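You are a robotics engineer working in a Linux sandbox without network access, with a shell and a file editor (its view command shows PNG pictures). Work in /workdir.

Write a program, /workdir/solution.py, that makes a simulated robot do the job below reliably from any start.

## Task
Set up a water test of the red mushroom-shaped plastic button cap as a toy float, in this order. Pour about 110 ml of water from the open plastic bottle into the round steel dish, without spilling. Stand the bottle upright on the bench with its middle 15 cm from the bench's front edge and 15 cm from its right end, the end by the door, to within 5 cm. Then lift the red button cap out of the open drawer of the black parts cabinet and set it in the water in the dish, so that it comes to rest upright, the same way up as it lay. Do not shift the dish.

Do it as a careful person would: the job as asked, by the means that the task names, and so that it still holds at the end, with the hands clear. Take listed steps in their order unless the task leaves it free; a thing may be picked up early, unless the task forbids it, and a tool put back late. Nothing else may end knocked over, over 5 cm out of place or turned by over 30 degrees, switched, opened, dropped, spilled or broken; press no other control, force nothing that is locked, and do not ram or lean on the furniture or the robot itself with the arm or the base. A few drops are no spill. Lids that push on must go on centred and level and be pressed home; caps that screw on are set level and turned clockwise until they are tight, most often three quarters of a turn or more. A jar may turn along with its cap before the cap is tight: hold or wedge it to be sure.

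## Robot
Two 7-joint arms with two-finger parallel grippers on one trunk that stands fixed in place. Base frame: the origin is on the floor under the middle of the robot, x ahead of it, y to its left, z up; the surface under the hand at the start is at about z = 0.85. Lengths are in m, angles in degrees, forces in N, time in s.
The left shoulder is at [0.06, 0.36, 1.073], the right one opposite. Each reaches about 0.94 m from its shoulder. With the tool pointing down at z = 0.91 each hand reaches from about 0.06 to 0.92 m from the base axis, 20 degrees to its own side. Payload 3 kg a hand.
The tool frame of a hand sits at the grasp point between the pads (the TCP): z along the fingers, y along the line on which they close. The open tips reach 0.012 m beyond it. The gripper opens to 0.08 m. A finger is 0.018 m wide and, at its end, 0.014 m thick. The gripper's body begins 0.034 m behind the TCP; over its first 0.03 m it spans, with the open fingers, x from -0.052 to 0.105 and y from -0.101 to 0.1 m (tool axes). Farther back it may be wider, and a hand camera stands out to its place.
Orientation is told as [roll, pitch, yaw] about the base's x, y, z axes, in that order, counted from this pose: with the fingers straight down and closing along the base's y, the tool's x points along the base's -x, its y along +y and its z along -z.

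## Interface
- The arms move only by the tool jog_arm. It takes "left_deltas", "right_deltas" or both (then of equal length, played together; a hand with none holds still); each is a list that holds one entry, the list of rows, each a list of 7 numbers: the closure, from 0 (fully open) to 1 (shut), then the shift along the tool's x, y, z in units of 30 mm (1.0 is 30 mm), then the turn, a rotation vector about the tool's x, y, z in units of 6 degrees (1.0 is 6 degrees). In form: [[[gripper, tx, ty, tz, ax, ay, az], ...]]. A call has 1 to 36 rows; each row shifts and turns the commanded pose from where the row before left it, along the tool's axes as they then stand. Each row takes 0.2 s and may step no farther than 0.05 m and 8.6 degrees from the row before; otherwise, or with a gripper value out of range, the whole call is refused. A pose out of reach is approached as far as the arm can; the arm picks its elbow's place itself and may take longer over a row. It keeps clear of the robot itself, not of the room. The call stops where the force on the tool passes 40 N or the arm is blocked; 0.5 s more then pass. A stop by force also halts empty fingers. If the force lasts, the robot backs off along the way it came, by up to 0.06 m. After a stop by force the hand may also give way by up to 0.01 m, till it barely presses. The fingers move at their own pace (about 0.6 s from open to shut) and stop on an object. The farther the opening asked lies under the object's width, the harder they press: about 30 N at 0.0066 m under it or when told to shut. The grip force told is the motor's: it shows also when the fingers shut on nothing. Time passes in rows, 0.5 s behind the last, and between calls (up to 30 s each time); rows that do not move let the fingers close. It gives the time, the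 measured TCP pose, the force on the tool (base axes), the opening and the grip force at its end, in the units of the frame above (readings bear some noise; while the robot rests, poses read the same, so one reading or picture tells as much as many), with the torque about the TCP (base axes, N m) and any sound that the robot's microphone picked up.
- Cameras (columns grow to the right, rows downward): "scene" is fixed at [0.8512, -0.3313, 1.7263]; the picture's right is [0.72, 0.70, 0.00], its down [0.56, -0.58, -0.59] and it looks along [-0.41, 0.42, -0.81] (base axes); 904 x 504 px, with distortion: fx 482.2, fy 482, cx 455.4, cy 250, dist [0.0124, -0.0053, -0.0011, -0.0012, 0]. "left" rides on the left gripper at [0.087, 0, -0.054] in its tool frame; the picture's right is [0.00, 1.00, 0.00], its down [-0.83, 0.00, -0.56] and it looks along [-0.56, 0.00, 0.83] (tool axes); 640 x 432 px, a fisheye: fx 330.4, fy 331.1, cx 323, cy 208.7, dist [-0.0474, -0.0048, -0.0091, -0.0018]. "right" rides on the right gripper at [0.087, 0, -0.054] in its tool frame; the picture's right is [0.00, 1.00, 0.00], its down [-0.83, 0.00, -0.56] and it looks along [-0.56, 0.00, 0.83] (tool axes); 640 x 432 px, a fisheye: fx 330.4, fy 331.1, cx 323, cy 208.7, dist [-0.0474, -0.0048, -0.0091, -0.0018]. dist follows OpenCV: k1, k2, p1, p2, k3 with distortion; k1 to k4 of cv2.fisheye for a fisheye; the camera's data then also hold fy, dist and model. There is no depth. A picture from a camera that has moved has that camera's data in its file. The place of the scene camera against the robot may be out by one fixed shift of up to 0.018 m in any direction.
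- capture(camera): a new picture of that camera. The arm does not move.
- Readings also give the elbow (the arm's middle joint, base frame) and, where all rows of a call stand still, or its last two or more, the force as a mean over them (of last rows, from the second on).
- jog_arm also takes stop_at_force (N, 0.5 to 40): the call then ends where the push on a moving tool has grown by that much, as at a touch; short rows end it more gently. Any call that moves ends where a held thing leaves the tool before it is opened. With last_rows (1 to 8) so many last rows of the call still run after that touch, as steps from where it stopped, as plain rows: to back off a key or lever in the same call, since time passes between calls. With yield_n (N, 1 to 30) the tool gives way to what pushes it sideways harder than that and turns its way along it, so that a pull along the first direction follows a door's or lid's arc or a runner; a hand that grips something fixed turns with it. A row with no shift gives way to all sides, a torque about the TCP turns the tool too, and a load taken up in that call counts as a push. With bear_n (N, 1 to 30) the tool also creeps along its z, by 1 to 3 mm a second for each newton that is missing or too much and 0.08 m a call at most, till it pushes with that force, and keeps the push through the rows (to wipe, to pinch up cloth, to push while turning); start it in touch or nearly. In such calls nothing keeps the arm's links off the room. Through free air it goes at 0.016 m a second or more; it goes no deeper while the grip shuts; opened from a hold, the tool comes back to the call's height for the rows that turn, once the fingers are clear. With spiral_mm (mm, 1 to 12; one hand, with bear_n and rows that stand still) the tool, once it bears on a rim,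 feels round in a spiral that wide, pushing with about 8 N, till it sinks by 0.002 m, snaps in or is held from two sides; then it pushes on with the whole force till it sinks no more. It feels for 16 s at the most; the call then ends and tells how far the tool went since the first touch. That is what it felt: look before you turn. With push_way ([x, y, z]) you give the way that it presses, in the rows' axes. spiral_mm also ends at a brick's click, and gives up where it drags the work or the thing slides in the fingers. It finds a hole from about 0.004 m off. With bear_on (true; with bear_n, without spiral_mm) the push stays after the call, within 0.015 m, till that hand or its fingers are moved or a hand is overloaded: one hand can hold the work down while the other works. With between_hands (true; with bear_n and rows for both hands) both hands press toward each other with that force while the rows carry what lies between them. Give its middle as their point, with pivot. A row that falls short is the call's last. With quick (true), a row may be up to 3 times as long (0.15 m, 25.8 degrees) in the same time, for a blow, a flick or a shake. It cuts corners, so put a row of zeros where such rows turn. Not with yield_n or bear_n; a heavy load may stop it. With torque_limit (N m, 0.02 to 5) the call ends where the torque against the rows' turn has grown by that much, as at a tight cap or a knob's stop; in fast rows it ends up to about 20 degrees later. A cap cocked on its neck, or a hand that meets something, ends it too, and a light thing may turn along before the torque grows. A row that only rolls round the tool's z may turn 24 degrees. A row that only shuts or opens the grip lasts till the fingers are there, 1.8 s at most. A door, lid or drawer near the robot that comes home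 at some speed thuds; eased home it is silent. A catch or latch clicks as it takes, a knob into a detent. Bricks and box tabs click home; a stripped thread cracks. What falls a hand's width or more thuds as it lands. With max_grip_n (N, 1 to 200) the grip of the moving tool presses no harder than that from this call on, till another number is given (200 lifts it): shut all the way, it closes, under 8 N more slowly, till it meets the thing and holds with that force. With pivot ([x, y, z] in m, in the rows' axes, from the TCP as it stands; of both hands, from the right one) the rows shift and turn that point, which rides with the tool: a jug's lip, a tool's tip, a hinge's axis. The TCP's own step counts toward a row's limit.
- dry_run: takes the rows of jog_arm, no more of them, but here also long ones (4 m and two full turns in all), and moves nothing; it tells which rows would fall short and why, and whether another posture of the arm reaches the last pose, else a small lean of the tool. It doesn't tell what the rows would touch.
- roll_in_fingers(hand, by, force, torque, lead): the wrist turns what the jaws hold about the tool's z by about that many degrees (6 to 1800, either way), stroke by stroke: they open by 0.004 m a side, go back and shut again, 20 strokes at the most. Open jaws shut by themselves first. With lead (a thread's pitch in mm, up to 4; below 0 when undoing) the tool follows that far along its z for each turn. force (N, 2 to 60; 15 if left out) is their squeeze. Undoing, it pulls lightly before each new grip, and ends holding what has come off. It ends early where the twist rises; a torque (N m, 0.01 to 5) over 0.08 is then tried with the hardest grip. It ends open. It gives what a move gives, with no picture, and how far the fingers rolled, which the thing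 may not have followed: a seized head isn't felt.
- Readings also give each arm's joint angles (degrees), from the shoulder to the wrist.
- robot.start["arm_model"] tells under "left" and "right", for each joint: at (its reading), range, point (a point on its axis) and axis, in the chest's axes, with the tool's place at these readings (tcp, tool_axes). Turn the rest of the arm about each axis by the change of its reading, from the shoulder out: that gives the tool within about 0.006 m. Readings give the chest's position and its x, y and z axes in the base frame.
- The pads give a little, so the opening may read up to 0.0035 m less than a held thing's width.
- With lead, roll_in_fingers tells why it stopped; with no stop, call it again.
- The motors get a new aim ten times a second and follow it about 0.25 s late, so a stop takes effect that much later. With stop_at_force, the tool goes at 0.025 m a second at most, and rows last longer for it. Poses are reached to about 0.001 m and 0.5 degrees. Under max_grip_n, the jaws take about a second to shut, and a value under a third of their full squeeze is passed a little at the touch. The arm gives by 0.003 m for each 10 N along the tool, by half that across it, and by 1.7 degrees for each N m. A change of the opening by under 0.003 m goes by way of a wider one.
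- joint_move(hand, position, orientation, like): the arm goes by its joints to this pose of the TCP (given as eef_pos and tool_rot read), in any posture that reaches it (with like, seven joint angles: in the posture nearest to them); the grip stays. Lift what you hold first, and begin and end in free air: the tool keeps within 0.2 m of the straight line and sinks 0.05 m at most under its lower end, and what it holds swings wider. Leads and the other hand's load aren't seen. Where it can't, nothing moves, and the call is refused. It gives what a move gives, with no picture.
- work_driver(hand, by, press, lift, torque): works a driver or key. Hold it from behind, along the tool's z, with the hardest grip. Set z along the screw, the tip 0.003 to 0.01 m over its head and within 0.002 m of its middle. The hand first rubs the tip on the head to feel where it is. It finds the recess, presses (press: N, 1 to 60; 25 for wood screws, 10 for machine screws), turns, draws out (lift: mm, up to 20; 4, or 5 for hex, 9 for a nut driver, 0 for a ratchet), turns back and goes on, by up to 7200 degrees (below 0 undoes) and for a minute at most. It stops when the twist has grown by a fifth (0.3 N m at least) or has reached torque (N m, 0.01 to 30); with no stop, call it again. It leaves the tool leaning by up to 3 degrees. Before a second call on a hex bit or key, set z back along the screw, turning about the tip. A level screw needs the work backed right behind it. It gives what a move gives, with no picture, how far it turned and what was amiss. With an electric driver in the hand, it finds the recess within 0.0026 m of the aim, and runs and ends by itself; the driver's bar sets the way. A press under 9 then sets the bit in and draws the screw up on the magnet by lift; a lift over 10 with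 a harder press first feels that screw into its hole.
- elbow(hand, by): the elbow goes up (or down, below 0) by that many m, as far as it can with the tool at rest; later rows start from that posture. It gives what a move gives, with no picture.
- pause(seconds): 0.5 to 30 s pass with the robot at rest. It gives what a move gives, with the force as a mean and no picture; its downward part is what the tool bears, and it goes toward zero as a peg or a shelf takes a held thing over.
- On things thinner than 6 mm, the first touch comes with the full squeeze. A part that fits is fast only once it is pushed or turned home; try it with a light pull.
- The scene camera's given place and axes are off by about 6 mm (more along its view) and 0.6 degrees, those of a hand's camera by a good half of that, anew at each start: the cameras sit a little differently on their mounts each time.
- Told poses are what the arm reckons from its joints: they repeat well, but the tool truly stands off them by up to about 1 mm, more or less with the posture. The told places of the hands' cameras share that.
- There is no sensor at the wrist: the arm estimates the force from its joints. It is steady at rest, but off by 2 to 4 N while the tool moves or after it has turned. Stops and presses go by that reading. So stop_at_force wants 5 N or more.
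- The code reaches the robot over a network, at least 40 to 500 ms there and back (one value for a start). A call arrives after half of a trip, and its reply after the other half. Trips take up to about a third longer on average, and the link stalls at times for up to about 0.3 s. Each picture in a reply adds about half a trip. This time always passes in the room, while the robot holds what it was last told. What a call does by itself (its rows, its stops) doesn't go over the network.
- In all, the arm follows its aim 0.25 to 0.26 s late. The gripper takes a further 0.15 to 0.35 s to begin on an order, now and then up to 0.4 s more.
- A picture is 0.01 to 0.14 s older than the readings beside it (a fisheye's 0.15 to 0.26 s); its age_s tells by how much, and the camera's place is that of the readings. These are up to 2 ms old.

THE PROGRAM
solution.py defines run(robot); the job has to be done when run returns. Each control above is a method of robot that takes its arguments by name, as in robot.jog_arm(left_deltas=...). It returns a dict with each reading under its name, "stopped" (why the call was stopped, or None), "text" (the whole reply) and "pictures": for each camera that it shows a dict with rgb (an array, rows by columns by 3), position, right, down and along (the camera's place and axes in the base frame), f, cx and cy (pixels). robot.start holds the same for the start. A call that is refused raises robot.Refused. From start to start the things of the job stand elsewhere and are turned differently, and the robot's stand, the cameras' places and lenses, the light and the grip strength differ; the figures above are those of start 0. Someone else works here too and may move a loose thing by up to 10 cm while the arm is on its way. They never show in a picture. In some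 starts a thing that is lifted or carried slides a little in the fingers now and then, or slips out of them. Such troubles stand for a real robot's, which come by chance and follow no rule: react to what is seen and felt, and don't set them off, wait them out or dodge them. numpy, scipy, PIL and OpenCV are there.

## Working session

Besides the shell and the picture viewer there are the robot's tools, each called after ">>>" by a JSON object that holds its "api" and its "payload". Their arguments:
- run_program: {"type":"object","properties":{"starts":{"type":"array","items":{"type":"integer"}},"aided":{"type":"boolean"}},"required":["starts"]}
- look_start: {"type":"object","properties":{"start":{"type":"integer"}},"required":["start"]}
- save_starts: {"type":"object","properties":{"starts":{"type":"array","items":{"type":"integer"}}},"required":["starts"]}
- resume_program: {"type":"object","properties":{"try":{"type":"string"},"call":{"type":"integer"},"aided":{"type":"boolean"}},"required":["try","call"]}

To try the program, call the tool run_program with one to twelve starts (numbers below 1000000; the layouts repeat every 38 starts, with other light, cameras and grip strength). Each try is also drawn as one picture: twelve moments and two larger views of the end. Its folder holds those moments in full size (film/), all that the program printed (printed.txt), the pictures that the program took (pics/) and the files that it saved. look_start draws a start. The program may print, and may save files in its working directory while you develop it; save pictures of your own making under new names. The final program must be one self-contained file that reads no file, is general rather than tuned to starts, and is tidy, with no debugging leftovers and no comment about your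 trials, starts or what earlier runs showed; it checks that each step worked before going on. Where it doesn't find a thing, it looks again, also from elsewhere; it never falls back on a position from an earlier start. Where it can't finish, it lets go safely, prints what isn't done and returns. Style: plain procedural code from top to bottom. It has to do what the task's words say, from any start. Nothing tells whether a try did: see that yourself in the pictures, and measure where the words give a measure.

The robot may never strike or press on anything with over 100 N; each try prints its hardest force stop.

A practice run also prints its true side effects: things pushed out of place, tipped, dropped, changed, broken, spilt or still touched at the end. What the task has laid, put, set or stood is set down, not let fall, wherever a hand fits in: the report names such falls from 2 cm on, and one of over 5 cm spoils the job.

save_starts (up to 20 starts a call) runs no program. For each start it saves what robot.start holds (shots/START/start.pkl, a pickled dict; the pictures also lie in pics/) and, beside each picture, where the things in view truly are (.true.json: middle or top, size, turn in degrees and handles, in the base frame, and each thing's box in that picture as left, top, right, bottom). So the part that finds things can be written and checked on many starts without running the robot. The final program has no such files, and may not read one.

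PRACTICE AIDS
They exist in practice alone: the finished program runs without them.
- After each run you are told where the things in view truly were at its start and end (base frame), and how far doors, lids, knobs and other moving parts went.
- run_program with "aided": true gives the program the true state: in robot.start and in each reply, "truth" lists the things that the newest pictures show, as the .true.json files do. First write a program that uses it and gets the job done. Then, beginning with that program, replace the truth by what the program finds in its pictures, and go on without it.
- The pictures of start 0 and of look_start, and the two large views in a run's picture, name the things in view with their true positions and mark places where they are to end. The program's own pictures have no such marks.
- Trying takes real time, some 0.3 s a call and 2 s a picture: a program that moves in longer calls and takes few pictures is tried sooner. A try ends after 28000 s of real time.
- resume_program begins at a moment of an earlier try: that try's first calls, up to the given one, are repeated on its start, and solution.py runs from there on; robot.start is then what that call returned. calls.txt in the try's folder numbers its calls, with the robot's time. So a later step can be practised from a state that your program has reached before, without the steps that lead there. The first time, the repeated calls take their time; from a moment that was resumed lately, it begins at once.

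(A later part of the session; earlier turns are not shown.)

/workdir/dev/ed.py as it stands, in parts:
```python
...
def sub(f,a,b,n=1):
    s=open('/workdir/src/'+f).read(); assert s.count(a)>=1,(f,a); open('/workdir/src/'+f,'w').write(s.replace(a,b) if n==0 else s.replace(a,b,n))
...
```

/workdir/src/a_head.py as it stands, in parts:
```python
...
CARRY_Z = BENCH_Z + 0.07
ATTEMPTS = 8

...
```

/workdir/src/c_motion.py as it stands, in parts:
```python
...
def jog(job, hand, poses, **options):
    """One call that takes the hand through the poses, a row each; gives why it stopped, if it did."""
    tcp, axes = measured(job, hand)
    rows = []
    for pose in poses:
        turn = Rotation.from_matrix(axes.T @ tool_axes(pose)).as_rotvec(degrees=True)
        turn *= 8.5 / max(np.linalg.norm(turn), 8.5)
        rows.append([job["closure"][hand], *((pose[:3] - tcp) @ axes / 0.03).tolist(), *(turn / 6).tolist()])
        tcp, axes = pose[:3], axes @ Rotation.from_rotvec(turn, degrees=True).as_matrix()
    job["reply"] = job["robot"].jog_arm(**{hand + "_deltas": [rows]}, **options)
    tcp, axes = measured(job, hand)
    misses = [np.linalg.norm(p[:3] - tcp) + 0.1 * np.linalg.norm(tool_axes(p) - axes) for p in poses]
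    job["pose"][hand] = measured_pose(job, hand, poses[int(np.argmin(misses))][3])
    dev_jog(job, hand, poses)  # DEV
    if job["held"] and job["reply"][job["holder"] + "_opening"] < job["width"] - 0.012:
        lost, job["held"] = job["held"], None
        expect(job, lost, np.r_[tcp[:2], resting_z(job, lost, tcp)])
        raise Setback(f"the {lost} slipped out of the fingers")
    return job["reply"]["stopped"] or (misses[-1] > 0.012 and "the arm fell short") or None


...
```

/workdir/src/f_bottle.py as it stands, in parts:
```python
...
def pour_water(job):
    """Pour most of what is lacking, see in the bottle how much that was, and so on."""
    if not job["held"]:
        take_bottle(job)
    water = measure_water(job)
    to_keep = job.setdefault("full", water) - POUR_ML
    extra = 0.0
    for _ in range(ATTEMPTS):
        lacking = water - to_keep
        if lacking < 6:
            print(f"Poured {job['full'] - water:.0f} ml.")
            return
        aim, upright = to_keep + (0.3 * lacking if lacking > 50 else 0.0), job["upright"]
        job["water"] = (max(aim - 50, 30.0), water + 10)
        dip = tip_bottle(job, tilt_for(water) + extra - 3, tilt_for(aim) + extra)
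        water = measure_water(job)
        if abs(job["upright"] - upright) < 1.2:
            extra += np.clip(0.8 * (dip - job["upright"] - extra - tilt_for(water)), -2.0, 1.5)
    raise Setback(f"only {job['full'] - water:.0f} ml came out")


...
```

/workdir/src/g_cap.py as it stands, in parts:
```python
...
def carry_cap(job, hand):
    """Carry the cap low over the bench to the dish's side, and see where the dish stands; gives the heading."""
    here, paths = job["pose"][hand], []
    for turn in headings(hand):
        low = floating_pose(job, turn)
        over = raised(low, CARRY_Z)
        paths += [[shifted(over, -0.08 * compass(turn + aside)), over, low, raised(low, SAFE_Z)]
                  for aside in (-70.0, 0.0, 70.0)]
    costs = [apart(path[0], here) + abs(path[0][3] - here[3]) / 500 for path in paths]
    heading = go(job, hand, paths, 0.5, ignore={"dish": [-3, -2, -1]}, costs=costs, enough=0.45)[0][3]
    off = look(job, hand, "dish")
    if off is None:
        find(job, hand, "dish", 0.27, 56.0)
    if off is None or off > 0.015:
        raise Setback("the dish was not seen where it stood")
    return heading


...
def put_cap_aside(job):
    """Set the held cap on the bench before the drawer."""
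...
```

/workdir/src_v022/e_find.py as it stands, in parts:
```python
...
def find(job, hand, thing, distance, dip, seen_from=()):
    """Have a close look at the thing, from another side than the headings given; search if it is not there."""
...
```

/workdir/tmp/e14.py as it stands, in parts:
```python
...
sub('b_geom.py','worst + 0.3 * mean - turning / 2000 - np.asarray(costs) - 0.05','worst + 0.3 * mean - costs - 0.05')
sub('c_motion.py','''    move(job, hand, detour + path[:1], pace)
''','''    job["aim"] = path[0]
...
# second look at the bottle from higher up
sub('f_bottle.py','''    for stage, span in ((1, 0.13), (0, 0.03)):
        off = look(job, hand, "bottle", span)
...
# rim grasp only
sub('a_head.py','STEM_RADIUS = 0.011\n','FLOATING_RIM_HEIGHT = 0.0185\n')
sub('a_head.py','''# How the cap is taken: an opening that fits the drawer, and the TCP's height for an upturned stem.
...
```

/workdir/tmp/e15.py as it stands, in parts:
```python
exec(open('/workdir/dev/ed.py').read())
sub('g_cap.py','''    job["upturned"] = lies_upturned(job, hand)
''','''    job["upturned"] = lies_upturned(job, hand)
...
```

```bash
cd /workdir; ./lg runs/027_start84 > tmp/l84.txt; n=$(grep -n "take_from_drawer" tmp/l84.txt | head -1 | cut -d: -f1); tail -n +$n tmp/l84.txt | sed -e 's/ err \[[^]]*\]//' -e 's/ q \[[^]]*\]//' -e 's/ F \[[^]]*\]//' | cut -c1-170
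```

```text
PIC34 r look<take_from_drawer {b: [-1,1,0],d: [0,1,-1],c: [1,0,0]}
 spot cap 1.0 ((0.72),([0.8762,-0.0799,0.9076]))
 spot cap 1.0 ((0.72),([0.8762,-0.0799,0.9076]))
 look cap [0.8774 -0.0797 0.9079] off 0.0024 mount [-0.5 3.9 -2.3 0.1 0.1 -0.2]
 jog r 338.8 9 [0.853 -0.078 0.966 0.009 50.4 ] o 0.0468 0.1 
PIC35 r look<take_from_drawer {b: [-1,1,0],d: [1,1,-1],c: [0,-1,-2]}
 spot cap 0.99 ((0.94),([0.8763,-0.0791,0.9141]))
 spot cap 0.99 ((0.93),([0.8763,-0.0791,0.9138]))
 look cap [0.8769 -0.0796 0.9078] off 0.0014 mount [0.1 3. -2. -0.1 -0. -0.3]
 jog r 341.0 4 [0.872 -0.081 0.946 0.071 49.8 ] o 0.0468 0.0 
 jog r 343.2 5 [0.877 -0.079 0.913 0.093 50. ] o 0.0468 0.1 
 jog r 344.3 2 [0.877 -0.08 0.913 -0.3 49.9 ] o 0.0468 0.0 
 jog r 347.3 8 [0.877 -0.08 0.913 -0.235 49.8 ] o 0.0367 22.0 
PIC36 r take_from_drawer<take_cap {b: [-1,1,0],d: [0,1,-1],c: [0,0,-2]}
 jog r 349.7 7 [0.871 -0.078 0.945 -0.3 49.9 ] o 0.0367 22.8 
 jog r 353.6 16 [0.751 -0.081 0.92 0.236 50.4 ] o 0.0367 22.6 
 plan right 0.87 0 [0.402 0.065 1.1 0. 55. ]
 jog r 357.7 31 [0.615 -0.001 0.919 0.575 51.5 ] o 0.0006 0.1 @ 14 (right hand): the held thing left the tool
SETBACK the cap slipped out of the fingers
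 jog r 359.4 5 [0.616 -0.003 0.919 0.3 51.7 ] o 0.0465 0.0 
 jog r 363.9 19 [0.615 -0.001 1.1 0.7 51.7 ] o 0.0465 0.0 
 jog r 365.6 3 [0.615 -0.001 1.1 0.8 51.7 ] o 0.0795 0.0 
 jog r 368.9 13 [0.579 -0.2 1.179 -30.2 89.7 ] o 0.0795 0.1 
 jog r 370.8 1 [0.58 -0.2 1.18 -0.1 90. ] o 0.0795 0.1 
 jog r 372.1 3 [0.58 -0.2 1.18 -0.1 89.9 ] o 0.0557 0.1 
 plan right 1.0 0 [0.538 -0.001 1.036 -0. 45. ]
 jog r 375.7 10 [0.538 -0.001 1.036 0.019 45.299] o 0.0473 0.1 
PIC37 r look<find {b: [-1,1,0],d: [0,1,-1],c: [4,65,-1,180]}
 spot cap 0.99 ((0.94),([0.613 ,-0.0683,0.8508]))
 spot cap 1.0 ((0.94),([0.6128,-0.068 ,0.8519]))
 look cap [0.611 -0.0659 0.861 ] off 0.0652 mount [0.1 3. -2. -0.1 -0. -0.3]
 plan right 1.0 0 [0.681 -0.124 0.93 -40. 130. ]
 jog r 384.0 31 [0.68 -0.124 0.93 -39.828 129.9 ] o 0.0473 0.1 
PIC38 r lies_upturned<take_from_bench {b: [-1,1,0],d: [0,1,-1],c: [0,0,-1,180]}
SLOPE 0.31168637635785174
 jog r 388.1 16 [0.58 -0.2 1.18 -40.099 89.8 ] o 0.0473 0.1 
 jog r 392.3 1 [0.58 -0.2 1.18 -180.1 90.3 ] o 0.0473 0.1 
 jog r 397.2 21 [0.302 -0.701 1.202 -209.6 89.6 ] o 0.0473 0.1 
 plan left 1.0 0 [0.431 0.086 1.06 210. 56. ]
 jog l 402.8 23 [0.431 0.085 1.061 209.856 55.9 ] o 0.0801 0.2 
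PIC39 l look<find {b: [-1,1,0],d: [0,1,-1],c: [0,0,-1,180]}
 spot dish 0.9 ((0.96),([0.3915,0.0674,0.8863]))
 spot dish 0.88 ((0.96),([0.3915,0.0674,0.8863]))
 look dish [0.3954 0.0649 0.8839] off 0.0048 mount [-2.9 1.4 2.7 -0.1 -0.2 -0. ]
 plan left 1.0 0 [0.395 0.023 1.06 90. 56. ]
 jog l 409.8 24 [0.395 0.023 1.061 89.944 55.9 ] o 0.0801 0.1 
PIC40 l look<find {b: [-1,1,0],d: [0,1,-1],c: [0,0,-1,180]}
 spot dish 0.86 ((0.96),([0.3949,0.0647,0.8837]))
 spot dish 0.84 ((0.89),([0.3947,0.0644,0.8826]))
 look dish [0.3953 0.0649 0.8839] off 0.0006 mount [-2.8 1.3 2.6 -0.1 -0.2 -0. ]
 plan left 1.0 0 [0.275 0.021 1.051 20. 30. ]
 jog l 414.8 15 [0.275 0.021 1.051 20.146 30.099] o 0.0801 0.0 
PIC41 l look<find {b: [-1,1,0],d: [0,1,-1],c: [0,0,-1,180]}
 spot dish 0.68 ((0.99),([0.398 ,0.0652,0.8785]))
 spot dish 0.81 ((0.99),([0.398 ,0.0652,0.8785]))
 look dish [0.3954 0.0649 0.884 ] off 0.0006 mount [-2.5 2.3 1. 0.1 -0.3 -0. ]
 jog l 419.7 17 [0.58 0.201 1.18 29.9 90. ] o 0.0801 0.0 
 jog l 424.1 1 [0.58 0.201 1.18 180. 90. ] o 0.0801 0.0 
 jog l 429.0 21 [0.299 0.7 1.198 210.1 90. ] o 0.0801 0.0 
 jog r 434.3 23 [0.582 -0.201 1.178 -209.8 90.2 ] o 0.0473 0.0 
 jog r 440.1 1 [0.58 -0.199 1.18 -0.1 89.8 ] o 0.0473 0.0 
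 plan right 1.0 0 [0.611 -0.066 0.865 -0. 90. ]
 jog r 444.9 17 [0.61 -0.067 0.94 0.2 90.1 ] o 0.0473 0.1 
PIC42 r look<take_from_bench {b: [-1,1,0],d: [0,1,-1],c: [0,0,-1,180]}
 spot cap 0.98 ((0.86),([0.6129,-0.0661,0.8622]))
 spot cap 0.99 ((0.87),([0.613 ,-0.0661,0.8624]))
 look cap [0.6114 -0.0661 0.8598] off 0.001 mount [0.2 3.1 -2. -0.1 -0.1 -0.3]
 jog r 447.4 6 [0.611 -0.067 0.89 0.2 90.1 ] o 0.0473 0.0 
 jog r 449.2 4 [0.611 -0.066 0.865 -0.3 90.1 ] o 0.0473 0.1 
 jog r 452.1 8 [0.611 -0.066 0.865 -0.3 90.1 ] o 0.0367 22.6 
 jog r 454.4 8 [0.612 -0.066 0.92 -0.3 90.1 ] o 0.0367 21.7 
 plan right 1.0 2 [0.52 0.06 1.14 -270. 0. ]
 jog r 458.9 17 [0.45 -0.121 1.139 -19.4 89.9 ] o 0.0364 21.2 
 jog r 462.8 24 [0.45 -0.12 1.14 -65.334 70. ] o 0.0 2.8 @ 17 (right hand): the held thing left the tool
SETBACK the cap slipped out of the fingers
 jog r 464.1 3 [0.45 -0.12 1.14 -65.434 70. ] o 0.0801 0.1 
 jog r 466.6 9 [0.58 -0.2 1.18 -65.2 90. ] o 0.0801 0.1 
 jog r 469.0 1 [0.58 -0.2 1.18 0. 89.9 ] o 0.0801 0.0 
 jog r 470.3 3 [0.58 -0.2 1.18 0. 89.9 ] o 0.056 0.1 
 plan right 1.0 0 [0.384 -0.081 1.036 -30. 45. ]
 jog r 473.8 12 [0.384 -0.082 1.036 -30. 45. ] o 0.047 0.1 
PIC43 r look<find {b: [-1,1,0],d: [0,1,-1],c: [-44,69,-1,180]}
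 spot cap 1.0 ((1.0),([0.4975,-0.1925,0.8503]))
 spot cap 1.0 ((1.0),([0.4972,-0.1921,0.8513]))
 look cap [0.4939 -0.1888 0.861 ] off 0.0809 mount [0.2 3.1 -2. -0.1 -0.1 -0.3]
 plan right 1.0 0 [0.585 -0.189 0.93 -0. 130. ]
 jog r 481.6 30 [0.583 -0.188 0.93 0.157 130.001] o 0.047 0.1 
PIC44 r lies_upturned<take_from_bench {b: [-1,1,0],d: [0,1,-1],c: [0,0,-1,180]}
SLOPE 0.41009484184353007
 plan right 0.54 0 [0.494 -0.189 0.867 -160. 50. ]
 jog r 489.2 29 [0.54 -0.188 0.936 -80.2 90.2 ] o 0.047 0.1 
 jog r 495.7 29 [0.494 -0.189 0.94 -159.907 50. ] o 0.047 0.0 
PIC45 r look<take_from_bench {b: [-1,1,0],d: [0,1,-1],c: [0,0,-1,180]}
 spot cap 1.0 ((0.92),([0.4945,-0.1874,0.858 ]))
 spot cap 1.0 ((0.92),([0.4943,-0.1874,0.8589]))
 look cap [0.4936 -0.1879 0.8624] off 0.0012 mount [0.2 2.9 -1.8 -0.1 -0.1 -0.4]
 jog r 498.1 5 [0.493 -0.188 0.892 -159.894 49.7 ] o 0.047 0.2 
 jog r 499.9 4 [0.494 -0.188 0.868 -159.808 50.1 ] o 0.047 0.0 
 jog r 502.2 8 [0.494 -0.188 0.868 -159.883 50.298] o 0.0367 22.1 
 jog r 504.4 7 [0.493 -0.188 0.92 -160.413 49.798] o 0.0367 22.2 
 plan right 0.98 0 [0.698 -0.079 0.877 -80. 50.1 ]
 jog r 509.6 27 [0.645 -0.105 0.921 -100.128 50.2 ] o 0.0039 0.1 @ 20 (right hand): the held thing left the tool
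SETBACK the cap slipped out of the fingers
 jog r 511.4 5 [0.645 -0.106 0.921 -100.179 49.999] o 0.0476 0.2 
 jog r 515.8 18 [0.645 -0.106 1.099 -100.164 50.3 ] o 0.0476 0.1 
 jog r 517.1 3 [0.645 -0.106 1.099 -100.164 50.2 ] o 0.0795 0.1 
 jog r 520.0 11 [0.58 -0.2 1.18 -100.401 90.3 ] o 0.0795 0.0 
 jog r 523.2 1 [0.58 -0.2 1.18 -0.1 89.8 ] o 0.0795 0.1 
 jog r 524.6 3 [0.58 -0.2 1.18 -0.1 90. ] o 0.0554 0.1 
 plan right 1.0 0 [0.57 -0.092 1.036 -10. 45. ]
 jog r 527.7 10 [0.57 -0.092 1.036 -9.717 44.999] o 0.0476 0.0 
PIC46 r look<find {b: [-1,0,0],d: [0,1,-1],c: [40,15,-1,180]}
 spot cap 0.95 ((0.93),([0.6057,-0.1208,0.85 ]))
 spot cap 0.96 ((0.93),([0.6057,-0.1207,0.8511]))
 look cap [0.6051 -0.1198 0.861 ] off 0.0419 mount [0.2 2.9 -1.8 -0.1 -0.1 -0.4]
 plan right 1.0 0 [0.684 -0.165 0.93 -30. 130. ]
 jog r 535.7 29 [0.683 -0.166 0.93 -29.979 129.901] o 0.0476 0.1 
PIC47 r lies_upturned<take_from_bench {b: [-1,0,0],d: [0,1,-1],c: [0,0,-1,180]}
SLOPE 0.3760633138534451
 plan right 1.0 0 [0.605 -0.12 0.865 -30. 90. ]
 jog r 540.2 14 [0.606 -0.12 0.94 -30.3 90.1 ] o 0.0476 0.1 
PIC48 r look<take_from_bench {b: [-1,0,0],d: [0,1,-1],c: [-96,8,-1,180]}
 spot cap -0.44 None
 spot cap -0.43 None
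SETBACK the cap was not seen where it lay
 jog r 542.3 5 [0.606 -0.12 0.94 -30.3 90.1 ] o 0.0476 0.0 
 jog r 546.4 17 [0.605 -0.12 1.1 -30.3 90.1 ] o 0.0476 0.1 
 jog r 547.7 3 [0.606 -0.12 1.1 -30.299 90.2 ] o 0.0801 0.1 
 jog r 549.8 7 [0.58 -0.2 1.18 -30.3 90.1 ] o 0.0801 0.1 
 jog r 551.4 1 [0.58 -0.2 1.18 0.199 89.9 ] o 0.0801 0.0 
 jog r 553.2 3 [0.58 -0.2 1.18 0.099 90.1 ] o 0.0473 0.0 
 plan right 1.0 0 [0.533 -0.094 1.036 -20. 45. ]
 jog r 556.5 11 [0.533 -0.093 1.036 -19.971 44.7 ] o 0.047 0.0 
PIC49 r look<find {b: [-1,0,0],d: [0,1,-1],c: [-96,8,-1,180]}
 spot cap 1.0 ((0.97),([0.7097,-0.1294,0.8454]))
 spot cap 1.0 ((0.97),([0.709 ,-0.1293,0.8468]))
 look cap [0.7012 -0.1279 0.861 ] off 0.095 mount [0.2 2.9 -1.8 -0.1 -0.1 -0.4]
 plan right 1.0 0 [0.747 -0.207 0.93 -60. 130. ]
 jog r 564.8 31 [0.746 -0.207 0.929 -60.108 129.9 ] o 0.047 0.1 
PIC50 r lies_upturned<take_from_bench {b: [-1,0,0],d: [0,1,-1],c: [0,0,-1,180]}
SLOPE 0.34473043966165406
 plan right 1.0 0 [0.701 -0.128 0.865 -130. 90. ]
 jog r 571.7 27 [0.702 -0.128 0.941 -130.3 90.2 ] o 0.047 0.0 
PIC51 r look<take_from_bench {b: [-1,0,0],d: [0,1,-1],c: [0,0,-1,180]}
 spot cap 1.0 ((0.86),([0.7005,-0.1273,0.8598]))
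 spot cap 1.0 ((0.84),([0.7007,-0.1271,0.8595]))
 look cap [0.7003 -0.1279 0.8614] off 0.0011 mount [0. 2.9 -1.6 -0.1 -0. -0.3]
 jog r 574.5 6 [0.7 -0.128 0.889 -129.6 90.1 ] o 0.047 0.1 
 jog r 576.3 4 [0.7 -0.128 0.865 -130.101 90.2 ] o 0.047 0.0 
 jog r 578.6 8 [0.7 -0.128 0.865 -130.101 89.7 ] o 0.0367 21.9 
 jog r 580.9 8 [0.7 -0.128 0.921 -130.1 90.1 ] o 0.0367 21.9 
 plan right 0.92 0 [0.52 0.06 1.14 -270. 0. ]
 jog r 587.3 28 [0.61 -0.034 1.03 -199.941 45.2 ] o 0.0367 22.6 
 jog r 593.6 28 [0.519 0.06 1.139 -270. 0.277] o 0.0367 22.2 
 jog r 597.3 1 [0.52 0.061 1.139 -270. 0.277] o 0.0367 21.9 
 jog l 598.6 3 [0.299 0.699 1.198 210.1 90. ] o 0.0599 0.1 
 plan left 0.3 0 [0.52 0.07 1.14 270. 0. ]
 jog l 603.9 22 [0.519 0.131 1.136 270. 0.296] o 0.0599 0.1 
 jog l 607.2 8 [0.52 0.07 1.14 270.1 -0.018] o 0.0599 0.0 
PIC52 l turn_cap_over<float_cap {b: [-1,1,0],d: [0,1,-1],c: [180,-194,-281,90]}
 jog l 609.8 8 [0.52 0.07 1.14 270.1 0.07] o 0.0364 22.4 
 jog r 613.9 1 [0.52 0.061 1.14 -270. 0.277] o 0.0798 0.0 
 jog r 617.6 1 [0.519 -0.019 1.14 -270. 0.277] o 0.0798 0.1 
 jog r 621.3 1 [0.519 -0.019 1.139 -270. 0.277] o 0.0798 0.0 
 jog r 626.6 23 [0.581 -0.199 1.181 -219.9 90.1 ] o 0.0798 0.0 
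 jog r 628.5 1 [0.58 -0.199 1.18 -179.9 90. ] o 0.0798 0.0 
 jog r 633.4 21 [0.298 -0.7 1.201 -209.899 89.8 ] o 0.0798 0.1 
PIC53 l turn_cap_over<float_cap {b: [-1,1,0],d: [0,1,-1],c: [180,-194,-281,90]}
 jog l 638.9 23 [0.58 0.2 1.18 220.1 89.8 ] o 0.0364 22.1 
 jog l 642.2 1 [0.58 0.2 1.18 120.4 89.9 ] o 0.0364 21.8 
 plan left 1.0 0 [0.395 0.065 1.1 120. 90.2 ]
 jog l 648.6 26 [0.434 -0.004 0.92 119.499 90.4 ] o 0.0364 21.8 
PIC54 l look<carry_cap {b: [-1,1,0],d: [0,1,-1],c: [266,-123,-58,1]}
 spot dish 0.45 None
 spot dish 0.48 None
 plan left 1.0 0 [0.416 0.029 1.06 120. 56. ]
 jog l 652.0 8 [0.417 0.029 1.06 120.231 55.8 ] o 0.0364 21.5 
PIC55 l look<find {b: [-1,1,0],d: [0,1,-1],c: [284,-157,-197,34]}
 spot dish 0.89 ((0.96),([0.3949,0.0652,0.886 ]))
 spot dish 0.89 ((0.96),([0.3949,0.0652,0.886 ]))
 look dish [0.3953 0.0649 0.8838] off 0.0006 mount [-2.4 2.5 1.7 0.1 -0.3 -0. ]
SETBACK the dish was not seen where it stood
 jog l 654.9 4 [0.417 0.029 1.06 120.212 56. ] o 0.0364 21.9 
 plan left 1.0 0 [0.395 0.065 1.1 120. 90.2 ]
 jog l 659.2 14 [0.435 -0.004 0.92 119.999 90.3 ] o 0.0364 22.2 
PIC56 l look<carry_cap {b: [-1,1,0],d: [0,1,-1],c: [264,-122,-58]}
 spot dish 0.45 None
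 spot dish 0.45 None
 plan left 1.0 0 [0.436 0.072 1.06 190. 56. ]
 jog l 664.1 16 [0.436 0.071 1.061 189.721 56.099] o 0.0364 21.7 
PIC57 l look<find {b: [-1,1,0],d: [0,1,-1],c: [264,-199,-198,34]}
 spot dish 0.88 ((0.89),([0.3955,0.0647,0.8867]))
 spot dish 0.9 ((0.92),([0.3955,0.0647,0.8866]))
 look dish [0.3953 0.0649 0.8838] off 0.0002 mount [-2.4 2.5 2.2 0.1 -0.3 -0. ]
SETBACK the dish was not seen where it stood
 jog l 666.8 4 [0.436 0.071 1.061 189.723 56.099] o 0.0364 22.1 
 plan left 1.0 0 [0.395 0.065 1.1 190. 90.2 ]
 jog l 671.3 14 [0.474 0.079 0.92 190.4 90.2 ] o 0.0364 21.5 
PIC58 l look<carry_cap {b: [-1,1,0],d: [0,1,-1],c: [223,-208,-57]}
 spot dish 0.47 None
 spot dish 0.44 None
 plan left 1.0 0 [0.403 0.106 1.06 260. 56. ]
 jog l 676.4 16 [0.403 0.106 1.062 259.832 55.9 ] o 0.0364 21.4 
PIC59 l look<find {b: [-1,1,0],d: [0,1,-1],c: [297,-234,-198,34]}
 spot dish 0.93 ((0.98),([0.3954,0.0651,0.8856]))
 spot dish 0.93 ((0.98),([0.3954,0.0651,0.8856]))
 look dish [0.3953 0.0649 0.8838] off 0.0002 mount [-2.3 2.5 2.4 0.1 -0.3 -0. ]
SETBACK the dish was not seen where it stood
 jog l 679.2 4 [0.403 0.106 1.062 259.832 55.9 ] o 0.0364 21.9 
 plan left 1.0 0 [0.395 0.065 1.1 230. 90.2 ]
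 jog l 684.9 19 [0.448 0.126 0.92 230.1 90.4 ] o 0.0364 21.8 
PIC60 l look<carry_cap {b: [-1,1,0],d: [0,1,-1],c: [250,-257,-52,1]}
 spot dish 0.51 ((0.42),([0.3942,0.065 ,0.8853]))
 spot dish 0.52 ((0.42),([0.3942,0.065 ,0.8853]))
 plan left 1.0 0 [0.369 0.033 1.06 50. 56. ]
 jog l 690.6 19 [0.408 0.08 0.99 140.213 73.2 ] o 0.0361 20.5 
 jog l 694.0 19 [0.38 0.048 1.038 79.152 61.5 ] o 0.0246 0.0 @ 14 (left hand): the held thing left the tool
SETBACK the left arm was stopped (@ 14 (left hand): the held thing left the tool
 plan left 1.0 0 [0.698 0.021 0.873 80. 90.2 ]
 jog l 699.2 20 [0.698 0.019 0.918 79.7 90.1 ] o 0.0 0.1 
SETBACK the cap slipped out of the fingers
 jog l 701.0 5 [0.699 0.02 0.919 79.7 90.5 ] o 0.0468 0.0 
 jog l 705.5 19 [0.689 0.023 1.101 79.701 89.8 ] o 0.0468 0.1 
 jog l 706.8 3 [0.689 0.023 1.101 79.701 89.8 ] o 0.0798 0.1 
 jog l 708.1 3 [0.689 0.023 1.101 79.701 90.1 ] o 0.0798 0.1 
```

View /workdir/runs/027_start84/film.png

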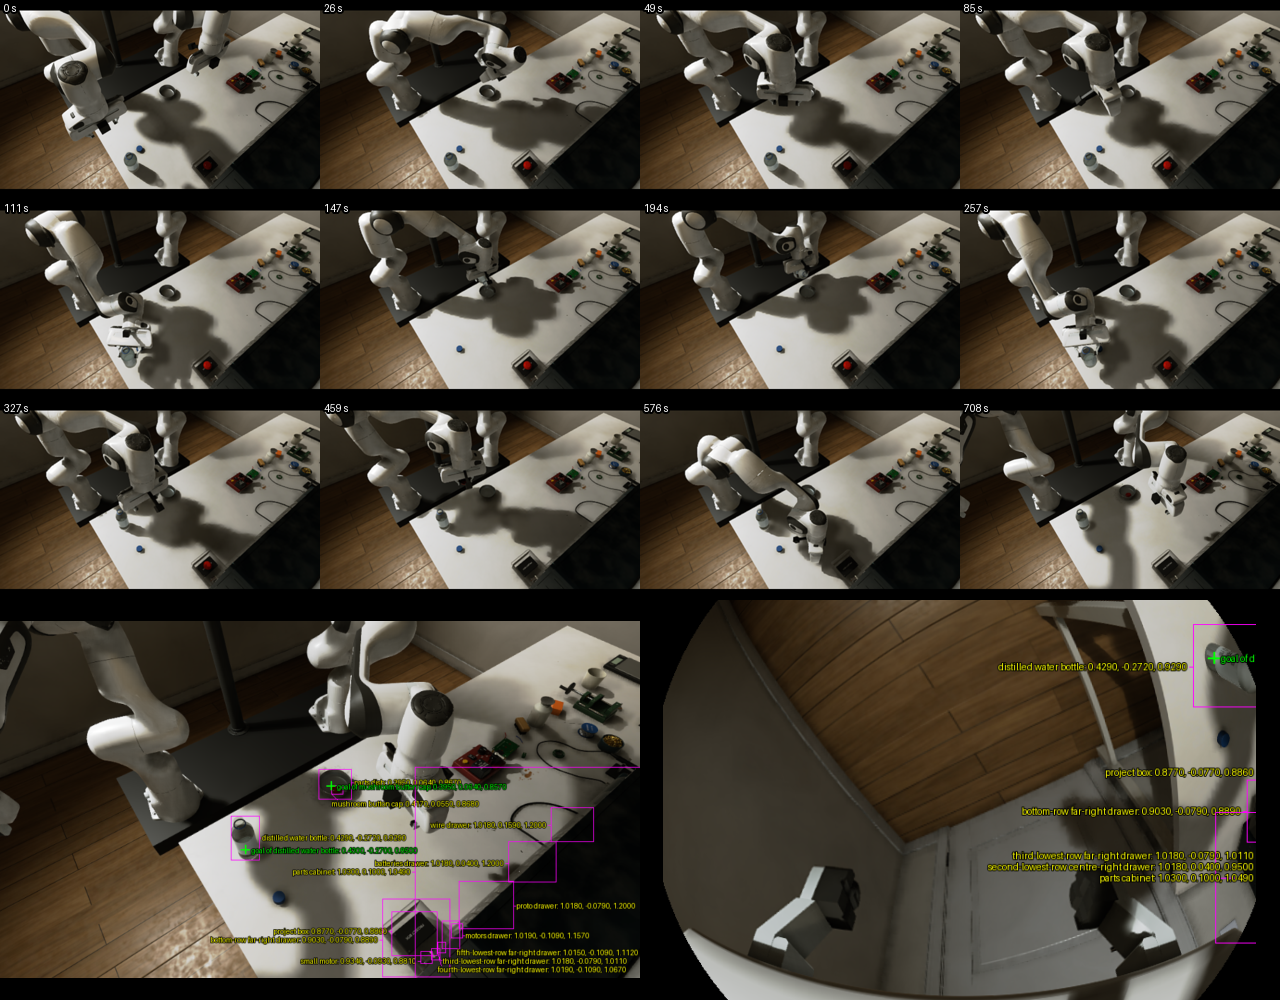

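```bash
cd /workdir && grep -h "left the tool" runs/*/log.txt | grep -v SETBACK | sed -e 's/.* o /o /' | cut -c1-60 | sort | uniq -c | sort -k3 | tail -50; for s in 80 84 86; do echo == $s; ./wl runs/027_start$s | cut -c1-200; done; ./dm runs/027* | grep '|'
```

```text
      1 o 0.0 0.0 stopped in row 6 (right hand): the held thing left
      1 o 0.0 15.0 stopped in row 5 (left hand): the held thing left
      1 o 0.0 15.6 stopped in row 5 (left hand): the held thing left
      1 o 0.0 15.8 stopped in row 18 (left hand): the held thing lef
      1 o 0.0 2.8 stopped in row 17 (right hand): the held thing lef
      1 o 0.0 20.2 stopped in row 15 (left hand): the held thing lef
      1 o 0.0 20.4 stopped in row 5 (right hand): the held thing lef
      1 o 0.0006 0.1 stopped in row 14 (right hand): the held thing 
      1 o 0.0007 0.0 stopped in row 7 (left hand): the held thing le
      1 o 0.0039 0.1 stopped in row 20 (right hand): the held thing 
      1 o 0.0065 0.0 stopped in row 15 (right hand): the held thing 
      1 o 0.0079 0.1 stopped in row 12 (right hand): the held thing 
      1 o 0.0086 0.0 stopped in row 16 (left hand): the held thing l
      1 o 0.0087 0.1 stopped in row 17 (right hand): the held thing 
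      1 o 0.0183 0.0 stopped in row 5 (left hand): the held thing le
      1 o 0.0189 0.0 stopped in row 7 (left hand): the held thing le
      1 o 0.0246 0.0 stopped in row 14 (left hand): the held thing l
== 80
027_start80: r[1.2 -2.2 56.8|-2.6] r[1.2 -2.3 56.3|-0.1] W 199.5 0.82 0.27 SETBACK the bottle was not seen in the fingers r[3.1 -0. 56.7|0.5] W 200.0 0.41 0.11 r[3.2 0.1 56.4|-0.2] W 200.0 0.43 0.12 r
== 84
027_start84: SETBACK the bottle slipped out of the fingers r[2.3 -0.2 61.2|0.1] W 199.5 0.71 0.19 r[3.4 -0.1 48.8|0.1] T87.0(87.2) r[3.1 0.2 49.1|0.0] W 126.5 0.67 0.37 r[3.6 -1. 48.4|3.3] T90.8(90.8)
== 86
027_start86: r[1.4 -1.2 60.6|0.0] W 201.0 0.94 0.25 r[4.4 -1.5 52.8|1.8] T86.9(86.5) r[3.6 -1.4 49.9|9.7] r[3.4 -1.6 50.2|0.0] W 150.5 0.83 0.42 r[4.1 -1.3 49.9|0.5] T88.4(88.3) r[4.8 -2.1 47. |3.8] r
```

```bash
cd /workdir && for s in 84 86; do ./lg runs/027_start$s | grep -B7 -A14 "SETBACK the bottle slipped" | sed -e 's/ err \[[^]]*\]//' -e 's/ q \[[^]]*\]//' | cut -c1-170; echo ======; done; ./lg runs/027_start80 | grep -B16 -A6 "SETBACK the bottle was" | sed -e 's/ err \[[^]]*\]//' -e 's/ q \[[^]]*\]//' | cut -c1-170;  ./wl runs/027_start80 runs/027_start86 runs/027_start78 runs/027_start92
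```

```text
 spot bottle 1.0 ((1.0),([0.653 ,-0.3503,0.9926]))
 spot bottle 1.0 ((1.0),([0.653 ,-0.3503,0.9926]))
 look bottle [0.6534 -0.3523 0.9911] off 0.0006 mount [-1.6 3.6 -1.7 0.1 0.2 -0.3]
 jog r 63.9 4 [0.664 -0.294 0.931 -99.999 9.9 ] F [0.1,-0.3,2.6] o 0.0801 0.1 
 jog r 67.1 8 [0.654 -0.35 0.931 -99.997 9.9 ] F [0.3,2.5,-0.6] o 0.0801 0.1 
 jog r 70.0 8 [0.654 -0.35 0.93 -100. 10.2 ] F [0.7,1.9,-1.2] o 0.0557 38.2 
 jog r 73.0 9 [0.654 -0.35 1. -99.896 9.9 ] F [-0.1,1.1,-1.2] o 0.028 38.1 
SETBACK the bottle slipped out of the fingers
 jog r 75.6 5 [0.654 -0.35 1.001 -99.897 9.9 ] F [-0.2,0.9,-0.8] o 0.0798 0.1 
 jog r 78.7 12 [0.653 -0.35 1.1 -99.897 9.9 ] F [-0.2,0.4,-3.1] o 0.0798 0.1 
 jog r 80.0 3 [0.653 -0.35 1.1 -99.897 9.9 ] F [-0.2,0.3,-2.9] o 0.0798 0.0 
 jog r 84.5 19 [0.58 -0.201 1.18 -99.8 90.1 ] F [0.0,1.0,-2.8] o 0.0798 0.1 
 jog r 86.1 1 [0.58 -0.201 1.18 -130. 90.1 ] F [0.8,0.8,-2.1] o 0.0798 0.0 
 plan right 1.0 0 [0.62 -0.31 1.093 -50. 50. ]
 jog r 90.7 18 [0.621 -0.309 1.093 -50.064 50. ] F [0.1,2.3,-0.6] o 0.0798 0.0 
PIC11 r look<find {b: [1,4,0],d: [0,1,0],c: [-9,2,0]}
 spot bottle 1.0 ((1.0),([0.6526,-0.3541,0.9915]))
 spot bottle 1.0 ((1.0),([0.6526,-0.3541,0.9915]))
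 look bottle [0.6527 -0.3542 0.991 ] off 0.0041 mount [-1.6 3.6 -1.7 0.1 0.2 -0.3]
 plan right 0.88 0 [0.65 -0.352 0.931 -40. 10. ]
 jog r 94.2 9 [0.608 -0.317 1.099 -40.203 9.9 ] F [0.2,2.0,-0.3] o 0.0798 0.1 
PIC12 r look<take_bottle {b: [0,0,0],d: [0,1,0],c: [-9,2,0]}
======
 spot bottle 1.0 ((1.0),([0.5718,-0.0516,0.9891]))
 spot bottle 1.0 ((1.0),([0.572 ,-0.0518,0.9893]))
 look bottle [0.5733 -0.0528 0.9905] off 0.0003 mount [-2.9 0.3 -5.4 0.5 0.4 -0.2]
 jog r 188.2 4 [0.618 -0.09 0.93 -220.011 10.099] F [-7.6,2.2,3.2] o 0.0796 0.0 
 jog r 191.1 8 [0.576 -0.055 0.93 -220.011 10.199] F [-1.0,1.3,1.3] o 0.0796 0.0 
 jog r 193.2 8 [0.576 -0.055 0.93 -219.984 9.898] F [0.5,-0.1,0.1] o 0.0571 27.5 
 jog r 196.1 9 [0.575 -0.054 1.002 -220.18 9.997] F [0.5,-0.3,3.1] o 0.0258 28.0 
SETBACK the bottle slipped out of the fingers
 jog r 197.7 5 [0.575 -0.054 1.001 -220.118 10.298] F [0.6,0.3,1.1] o 0.0796 0.1 
 jog r 200.6 12 [0.576 -0.055 1.1 -220.086 9.999] F [-1.2,-1.4,-0.8] o 0.0796 0.0 
 jog r 201.8 3 [0.576 -0.055 1.1 -220.113 9.599] F [-0.8,-0.5,1.4] o 0.0796 0.0 
 jog r 206.1 19 [0.58 -0.2 1.18 -220. 90.1 ] F [-0.9,-0.3,5.0] o 0.0796 0.0 
 jog r 209.0 1 [0.58 -0.2 1.18 -129.9 90. ] F [3.2,2.2,-1.8] o 0.0796 0.0 
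 plan right 1.0 0 [0.53 -0.028 1.093 -30. 50. ]
 jog r 214.2 22 [0.53 -0.028 1.093 -29.9 50.4 ] F [7.5,-1.2,-6.3] o 0.0796 0.0 
PIC24 r look<find {b: [2,-2,0],d: [-1,1,-1],c: [-4,-1,0]}
 spot bottle 0.99 ((1.0),([0.5722,-0.0518,0.9895]))
 spot bottle 0.99 ((1.0),([0.5722,-0.0518,0.9895]))
 look bottle [0.5721 -0.0517 0.991 ] off 0.0039 mount [-2.9 0.3 -5.5 0.5 0.4 -0.2]
 plan right 0.88 0 [0.57 -0.05 0.931 -40. 10. ]
 jog r 217.3 9 [0.527 -0.015 1.1 -40.216 9.398] F [8.8,-3.7,-2.4] o 0.0796 0.0 
PIC25 r look<take_bottle {b: [-1,0,0],d: [-1,1,-1],c: [-4,-1,0]}
======
 plan right 0.68 0 [0.487 0.283 1.005 40. 7.306]
 jog r 90.8 19 [0.596 0.087 1.007 -15.086 7.397] F [-1.6,-1.0,-4.9] o 0.0571 33.4 
 jog r 95.3 19 [0.487 0.284 1.005 39.683 7.395] F [-3.4,0.4,-8.9] o 0.0571 33.1 
 jog r 99.2 16 [0.453 0.255 0.994 40.159 46.999] F [-1.2,2.3,-6.6] o 0.0571 33.5 
PIC13 r look<bring_to_dish {b: [255,-365,-58,40],d: [-1,2,0],c: [-10,-2,0]}
 spot dish 0.75 ((0.91),([0.4422,0.376 ,0.8833]))
 spot dish 0.86 ((0.91),([0.4422,0.376 ,0.8833]))
 look dish [0.4437 0.3753 0.8844] off 0.0016 mount [-0.1 1.3 1.1 0.4 0.2 0.3]
 jog r 104.1 16 [0.379 0.324 0.965 40.226 65.2 ] F [-1.7,2.1,-4.2] o 0.0571 33.2 
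PIC14 r see_held_bottle<tip_bottle {b: [330,-435,-30,58],d: [-1,2,0],c: [-10,-2,0]}
 spot bottle 0.46 None
 spot bottle 0.49 None
 spot bottle 0.42 None
 spot bottle 0.53 ((0.47),([0.4221,0.3601,1.0056]))
 spot bottle 0.45 None
 jog r 110.1 23 [0.488 0.283 1.005 40.101 7.9 ] F [-3.9,0.0,-8.4] o 0.0571 33.7 
SETBACK the bottle was not seen in the fingers
 jog r 111.6 4 [0.487 0.283 1.005 40.101 7.9 ] F [-4.1,-0.3,-8.4] o 0.0571 32.8 
 jog r 112.7 2 [0.487 0.284 1.005 40.109 7.198] F [-3.6,1.2,-8.2] o 0.0571 32.8 
PIC15 r see_held_bottle<check_grip {b: [218,-398,-70],d: [-1,2,0],c: [-10,-2,0]}
 spot bottle 0.83 ((0.97),([0.4891,0.2852,1.0613]))
 ring [3.1 -0. 56.7] 0.5 7.8
WATER 200.0 0.41 0.11
027_start80: r[1.2 -2.2 56.8|-2.6] r[1.2 -2.3 56.3|-0.1] W 199.5 0.82 0.27 SETBACK the bottle was not seen in the fingers r[3.1 -0. 56.7|0.5] W 200.0 0.41 0.11 r[3.2 0.1 56.4|-0.2] W 200.0 0.43 0.12 r[3.4 -0.1 56.1|0.1] T87.0(86.7) r[3.2 -0.2 57.2|0.3] W 132.65 0.46 0.22 r[2.8 -0.3 56.6|-0.0] W 134.15 0.47 0.22 r[3.4 -0.4 56.2|-0.2] T90.9(90.9) r[3.3 -0.3 57.1|0.1] W 78.5 0.52 0.24 r[2.6 -2. 54.1|-2.8] SETBACK the cap slipped out of the fingers 
027_start86: r[1.4 -1.2 60.6|0.0] W 201.0 0.94 0.25 r[4.4 -1.5 52.8|1.8] T86.9(86.5) r[3.6 -1.4 49.9|9.7] r[3.4 -1.6 50.2|0.0] W 150.5 0.83 0.42 r[4.1 -1.3 49.9|0.5] T88.4(88.3) r[4.8 -2.1 47. |3.8] r[4.8 -1.6 47.6|-0.2] SETBACK the bottle slid in the fingers and needs a new grip SETBACK the bottle slipped out of the fingers r[2.8 0. 57.1|-2.5] r[2.9 -0.2 56.8|-0.2] W 112.85 0.74 0.35 r[3.3 -0.2 56.7|-0.0] T90.2(90.2) r[2.8 -0.4 56.7|-0.1] W 98.0 0.72 0.45 r[2.5 0.1 50.7|-1.9] T91.0(91.0) r[3.2 -0.2 50.9|4.0] r[3.3 0.6 50.6|0.2] W 98.0 0.73 0.44 r[3.1 -0.2 50.2|-0.2] T91.0(91.1) r[3.1 0.5 50.3|3.5] r[2.6 0. 50.4|0.1] W 96.5 0.77 0.44 r[2.2 -0.2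 51.2|-0.3] 
027_start78: r[1.6 -0.8 41.1|0.6] r[1.9 -0.3 41. |0.1] SETBACK the bottle slid in the fingers and needs a new grip r[1.2 -0.7 60.1|0.9] W 199.5 0.68 0.17 r[2.1 -1.8 56.7|-2.3] T87.0(87.1) r[1.3 -1.7 57.4|-0.5] W 110.0 0.98 0.42 r[1.9 -1.9 55.2|1.7] T90.4(90.7) r[1.8 -2.2 56.4|2.0] r[1.5 -2. 56.2|0.1] W 99.5 0.97 0.45 r[2.3 -1.7 54.1|-2.0] T90.4(90.5) r[1.2 -2.3 54.6|-0.6] W 87.5 0.97 0.55 r[1.7 -1.9 51.5|-2.1] 
027_start92: r[2.9 -1.8 60.2|0.6] W 201.0 0.83 0.26 r[3.6 -0.5 60.5|0.3] T86.9(86.8) r[2.9 -0.6 60.6|0.1] W 128.0 0.46 0.18 r[2.7 -0.4 60.1|-0.1] W 126.5 0.46 0.18 r[2.9 -0.9 59.7|0.0] T90.4(90.8) r[2.9 -0.8 60.4|0.2] W 83.0 0.49 0.22 r[2.9 -0.7 60.6|-0.0] W 83.0 0.49 0.22 r[1.5 -1.8 58.2|-2.8] 
```

```bash
cd /workdir && cat > tmp/e16.py <<'E'
exec(open('/workdir/dev/ed.py').read())
sub('a_head.py','ATTEMPTS = 8','ATTEMPTS = 12')
sub('g_cap.py','''                  for aside in (-70.0, 0.0, 70.0)]''','''                  for aside in ((-70.0, 0.0, 70.0) if low[4] < 60 else (-70.0, 70.0))]''')
sub('g_cap.py','''    if off is None:
        find(job, hand, "dish", 0.27, 56.0)''','''    if off is None:
        put_cap_aside(job)
        find(job, hand, "dish", 0.27, 56.0)''')
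sub('c_motion.py','''    if job["held"] and job["reply"][job["holder"] + "_opening"] < job["width"] - 0.012:
''','''    stopped = job["reply"]["stopped"] or ("the arm fell short" if misses[-1] > 0.012 else "")
    if job["held"] and ("left the tool" in stopped or job["reply"][job["holder"] + "_opening"] < job["width"] - 0.012):
''')
sub('c_motion.py','''    return job["reply"]["stopped"] or (misses[-1] > 0.012 and "the arm fell short") or None
''','''    return stopped or None
''')
sub('f_bottle.py','''to_keep + (0.3 * lacking if lacking > 50 else 0.0)''','''to_keep + (0.3 if lacking > 50 else 0.1) * lacking''')
E
python3 tmp/e16.py && ./mk && (nohup python3 dev/fake.py none,fall 1 > tmp/fake1.txt 2>&1; python3 dev/fake.py flip 1 > tmp/fake2.txt 2>&1 ) > /dev/null 2>&1 &
sleep 5; cd /workdir; head -12 dev/V.py; ./mk tmp/x5.py
```

```text
1233 solution.py
import sys,time,json,glob,warnings;sys.path.insert(0,'/workdir/dev');warnings.simplefilter('ignore')
import cam
from cam import load,tagged,stretch,Image
dev=lambda *a:None
exec(''.join(open(f).read() for f in sorted(glob.glob('/workdir/src/[a-z]_*.py'))))
LAY=json.load(open('/workdir/layouts.json'))
def V(f,mount=np.zeros(6)): return make_view(load(f),f.split('_')[-1][:-4],np.array(mount))
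def VL(l): return V(l['file'],l.get('mount',np.zeros(6)))
def save(rows):
    Image.fromarray(np.nan_to_num(np.vstack([np.hstack(r) for r in rows])).clip(0,255).astype(np.uint8)).save('/workdir/tmp/m.png')
def held(l):
    v=VL(l);pose=np.array(l['pose']);A=tool_axes(pose)@bottle_axes(10.)
1279 solution.py
```

>>> {"api": "resume_program", "payload": {"try": "020_start67", "call": 137, "aided": true}}

```text
start 67: the program ran to its end; ended at 586 s after 68 calls; force stops 0; side effects: none; picture: runs/028_start67/film.png
truly, at the start (base frame, m): distilled water bottle middle [0.596, -0.006, 0.929], turned -105.0 degrees; parts dish middle [0.463, 0.019, 0.867], turned -113.0 degrees; bench front strip top [0.41, 0.6, 0.85], turned -90.0 degrees; mushroom button cap middle [0.877, -0.029, 0.907], turned -90.0 degrees; lid middle [0.6, -0.23, 0.858], turned -90.0 degrees; sweep button middle [0.587, 0.508, 0.883], slid to -0.0 (shut 0.0, open 0.003); battery pack middle [0.641, 0.512, 0.896], turned -90.0 degrees; servo tester switch middle [0.587, 0.544, 0.882], turned to -12.0 degrees (shut -12.0, open 12.0)
truly, at the end (base frame, m): distilled water bottle middle [0.425, -0.224, 0.929], turned -106.0 degrees; parts dish middle [0.463, 0.019, 0.867], turned -113.0 degrees; mushroom button cap middle [0.465, 0.019, 0.868], turned 112.0 degrees; lid middle [0.6, -0.23, 0.858], turned -90.0 degrees
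truly, parts that move: sweep button slides from 0 (shut) to 3 (open) mm: -0 at the start, -0 to -0 on the way, -0 at the end; servo tester switch turns from -12 (shut) to 12 (open) degrees: -12 at the start, -12 to -12 on the way, -12 at the end; alcohol dispenser dish slides from 0 (shut) to 7 (open) mm: -0 at the start, -0 to -0 on the way, -0 at the end; servo angle dial turns from -90 (shut) to 90 (open) degrees: -0 at the start, -0 to -0 on the way, -0 at the end; bottom-row far-right drawer slides from 0 (shut) to 118 (open) mm: 115.7 at the start, 115.7 to 115.7 on the way, 115.7 at the end; second-lowest-row far-right drawer slides from 0 (shut) to 118 (open) mm: 0 at the start, 0 to 0 on the way, 0 at the end; third-lowest-row far-right drawer slides from 0 (shut) to 118 (open) mm: 0 at the start, 0 to 0 on the way, 0 at the end; fourth-lowest-row far-right drawer slides from 0 (shut) to 118 (open) mm: 0 at the start, 0 to 0 on the way, 0 at the end
{'name': 'mushroom button cap', 'centre': [0.695, -0.128, 0.859], 'size': [0.038, 0.038, 0.019], 'yaw': -83.0, 'tilt': 0, 'foot_top_z': [0.85, 0.869]}
harness the cap slipped out of the fingers
{'name': 'mushroom button cap', 'centre': [0.772, -0.137, 0.859], 'size': [0.038, 0.038, 0.019], 'yaw': 178.0, 'tilt': 180, 'foot_top_z': [0.85, 0.869]}
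True
```

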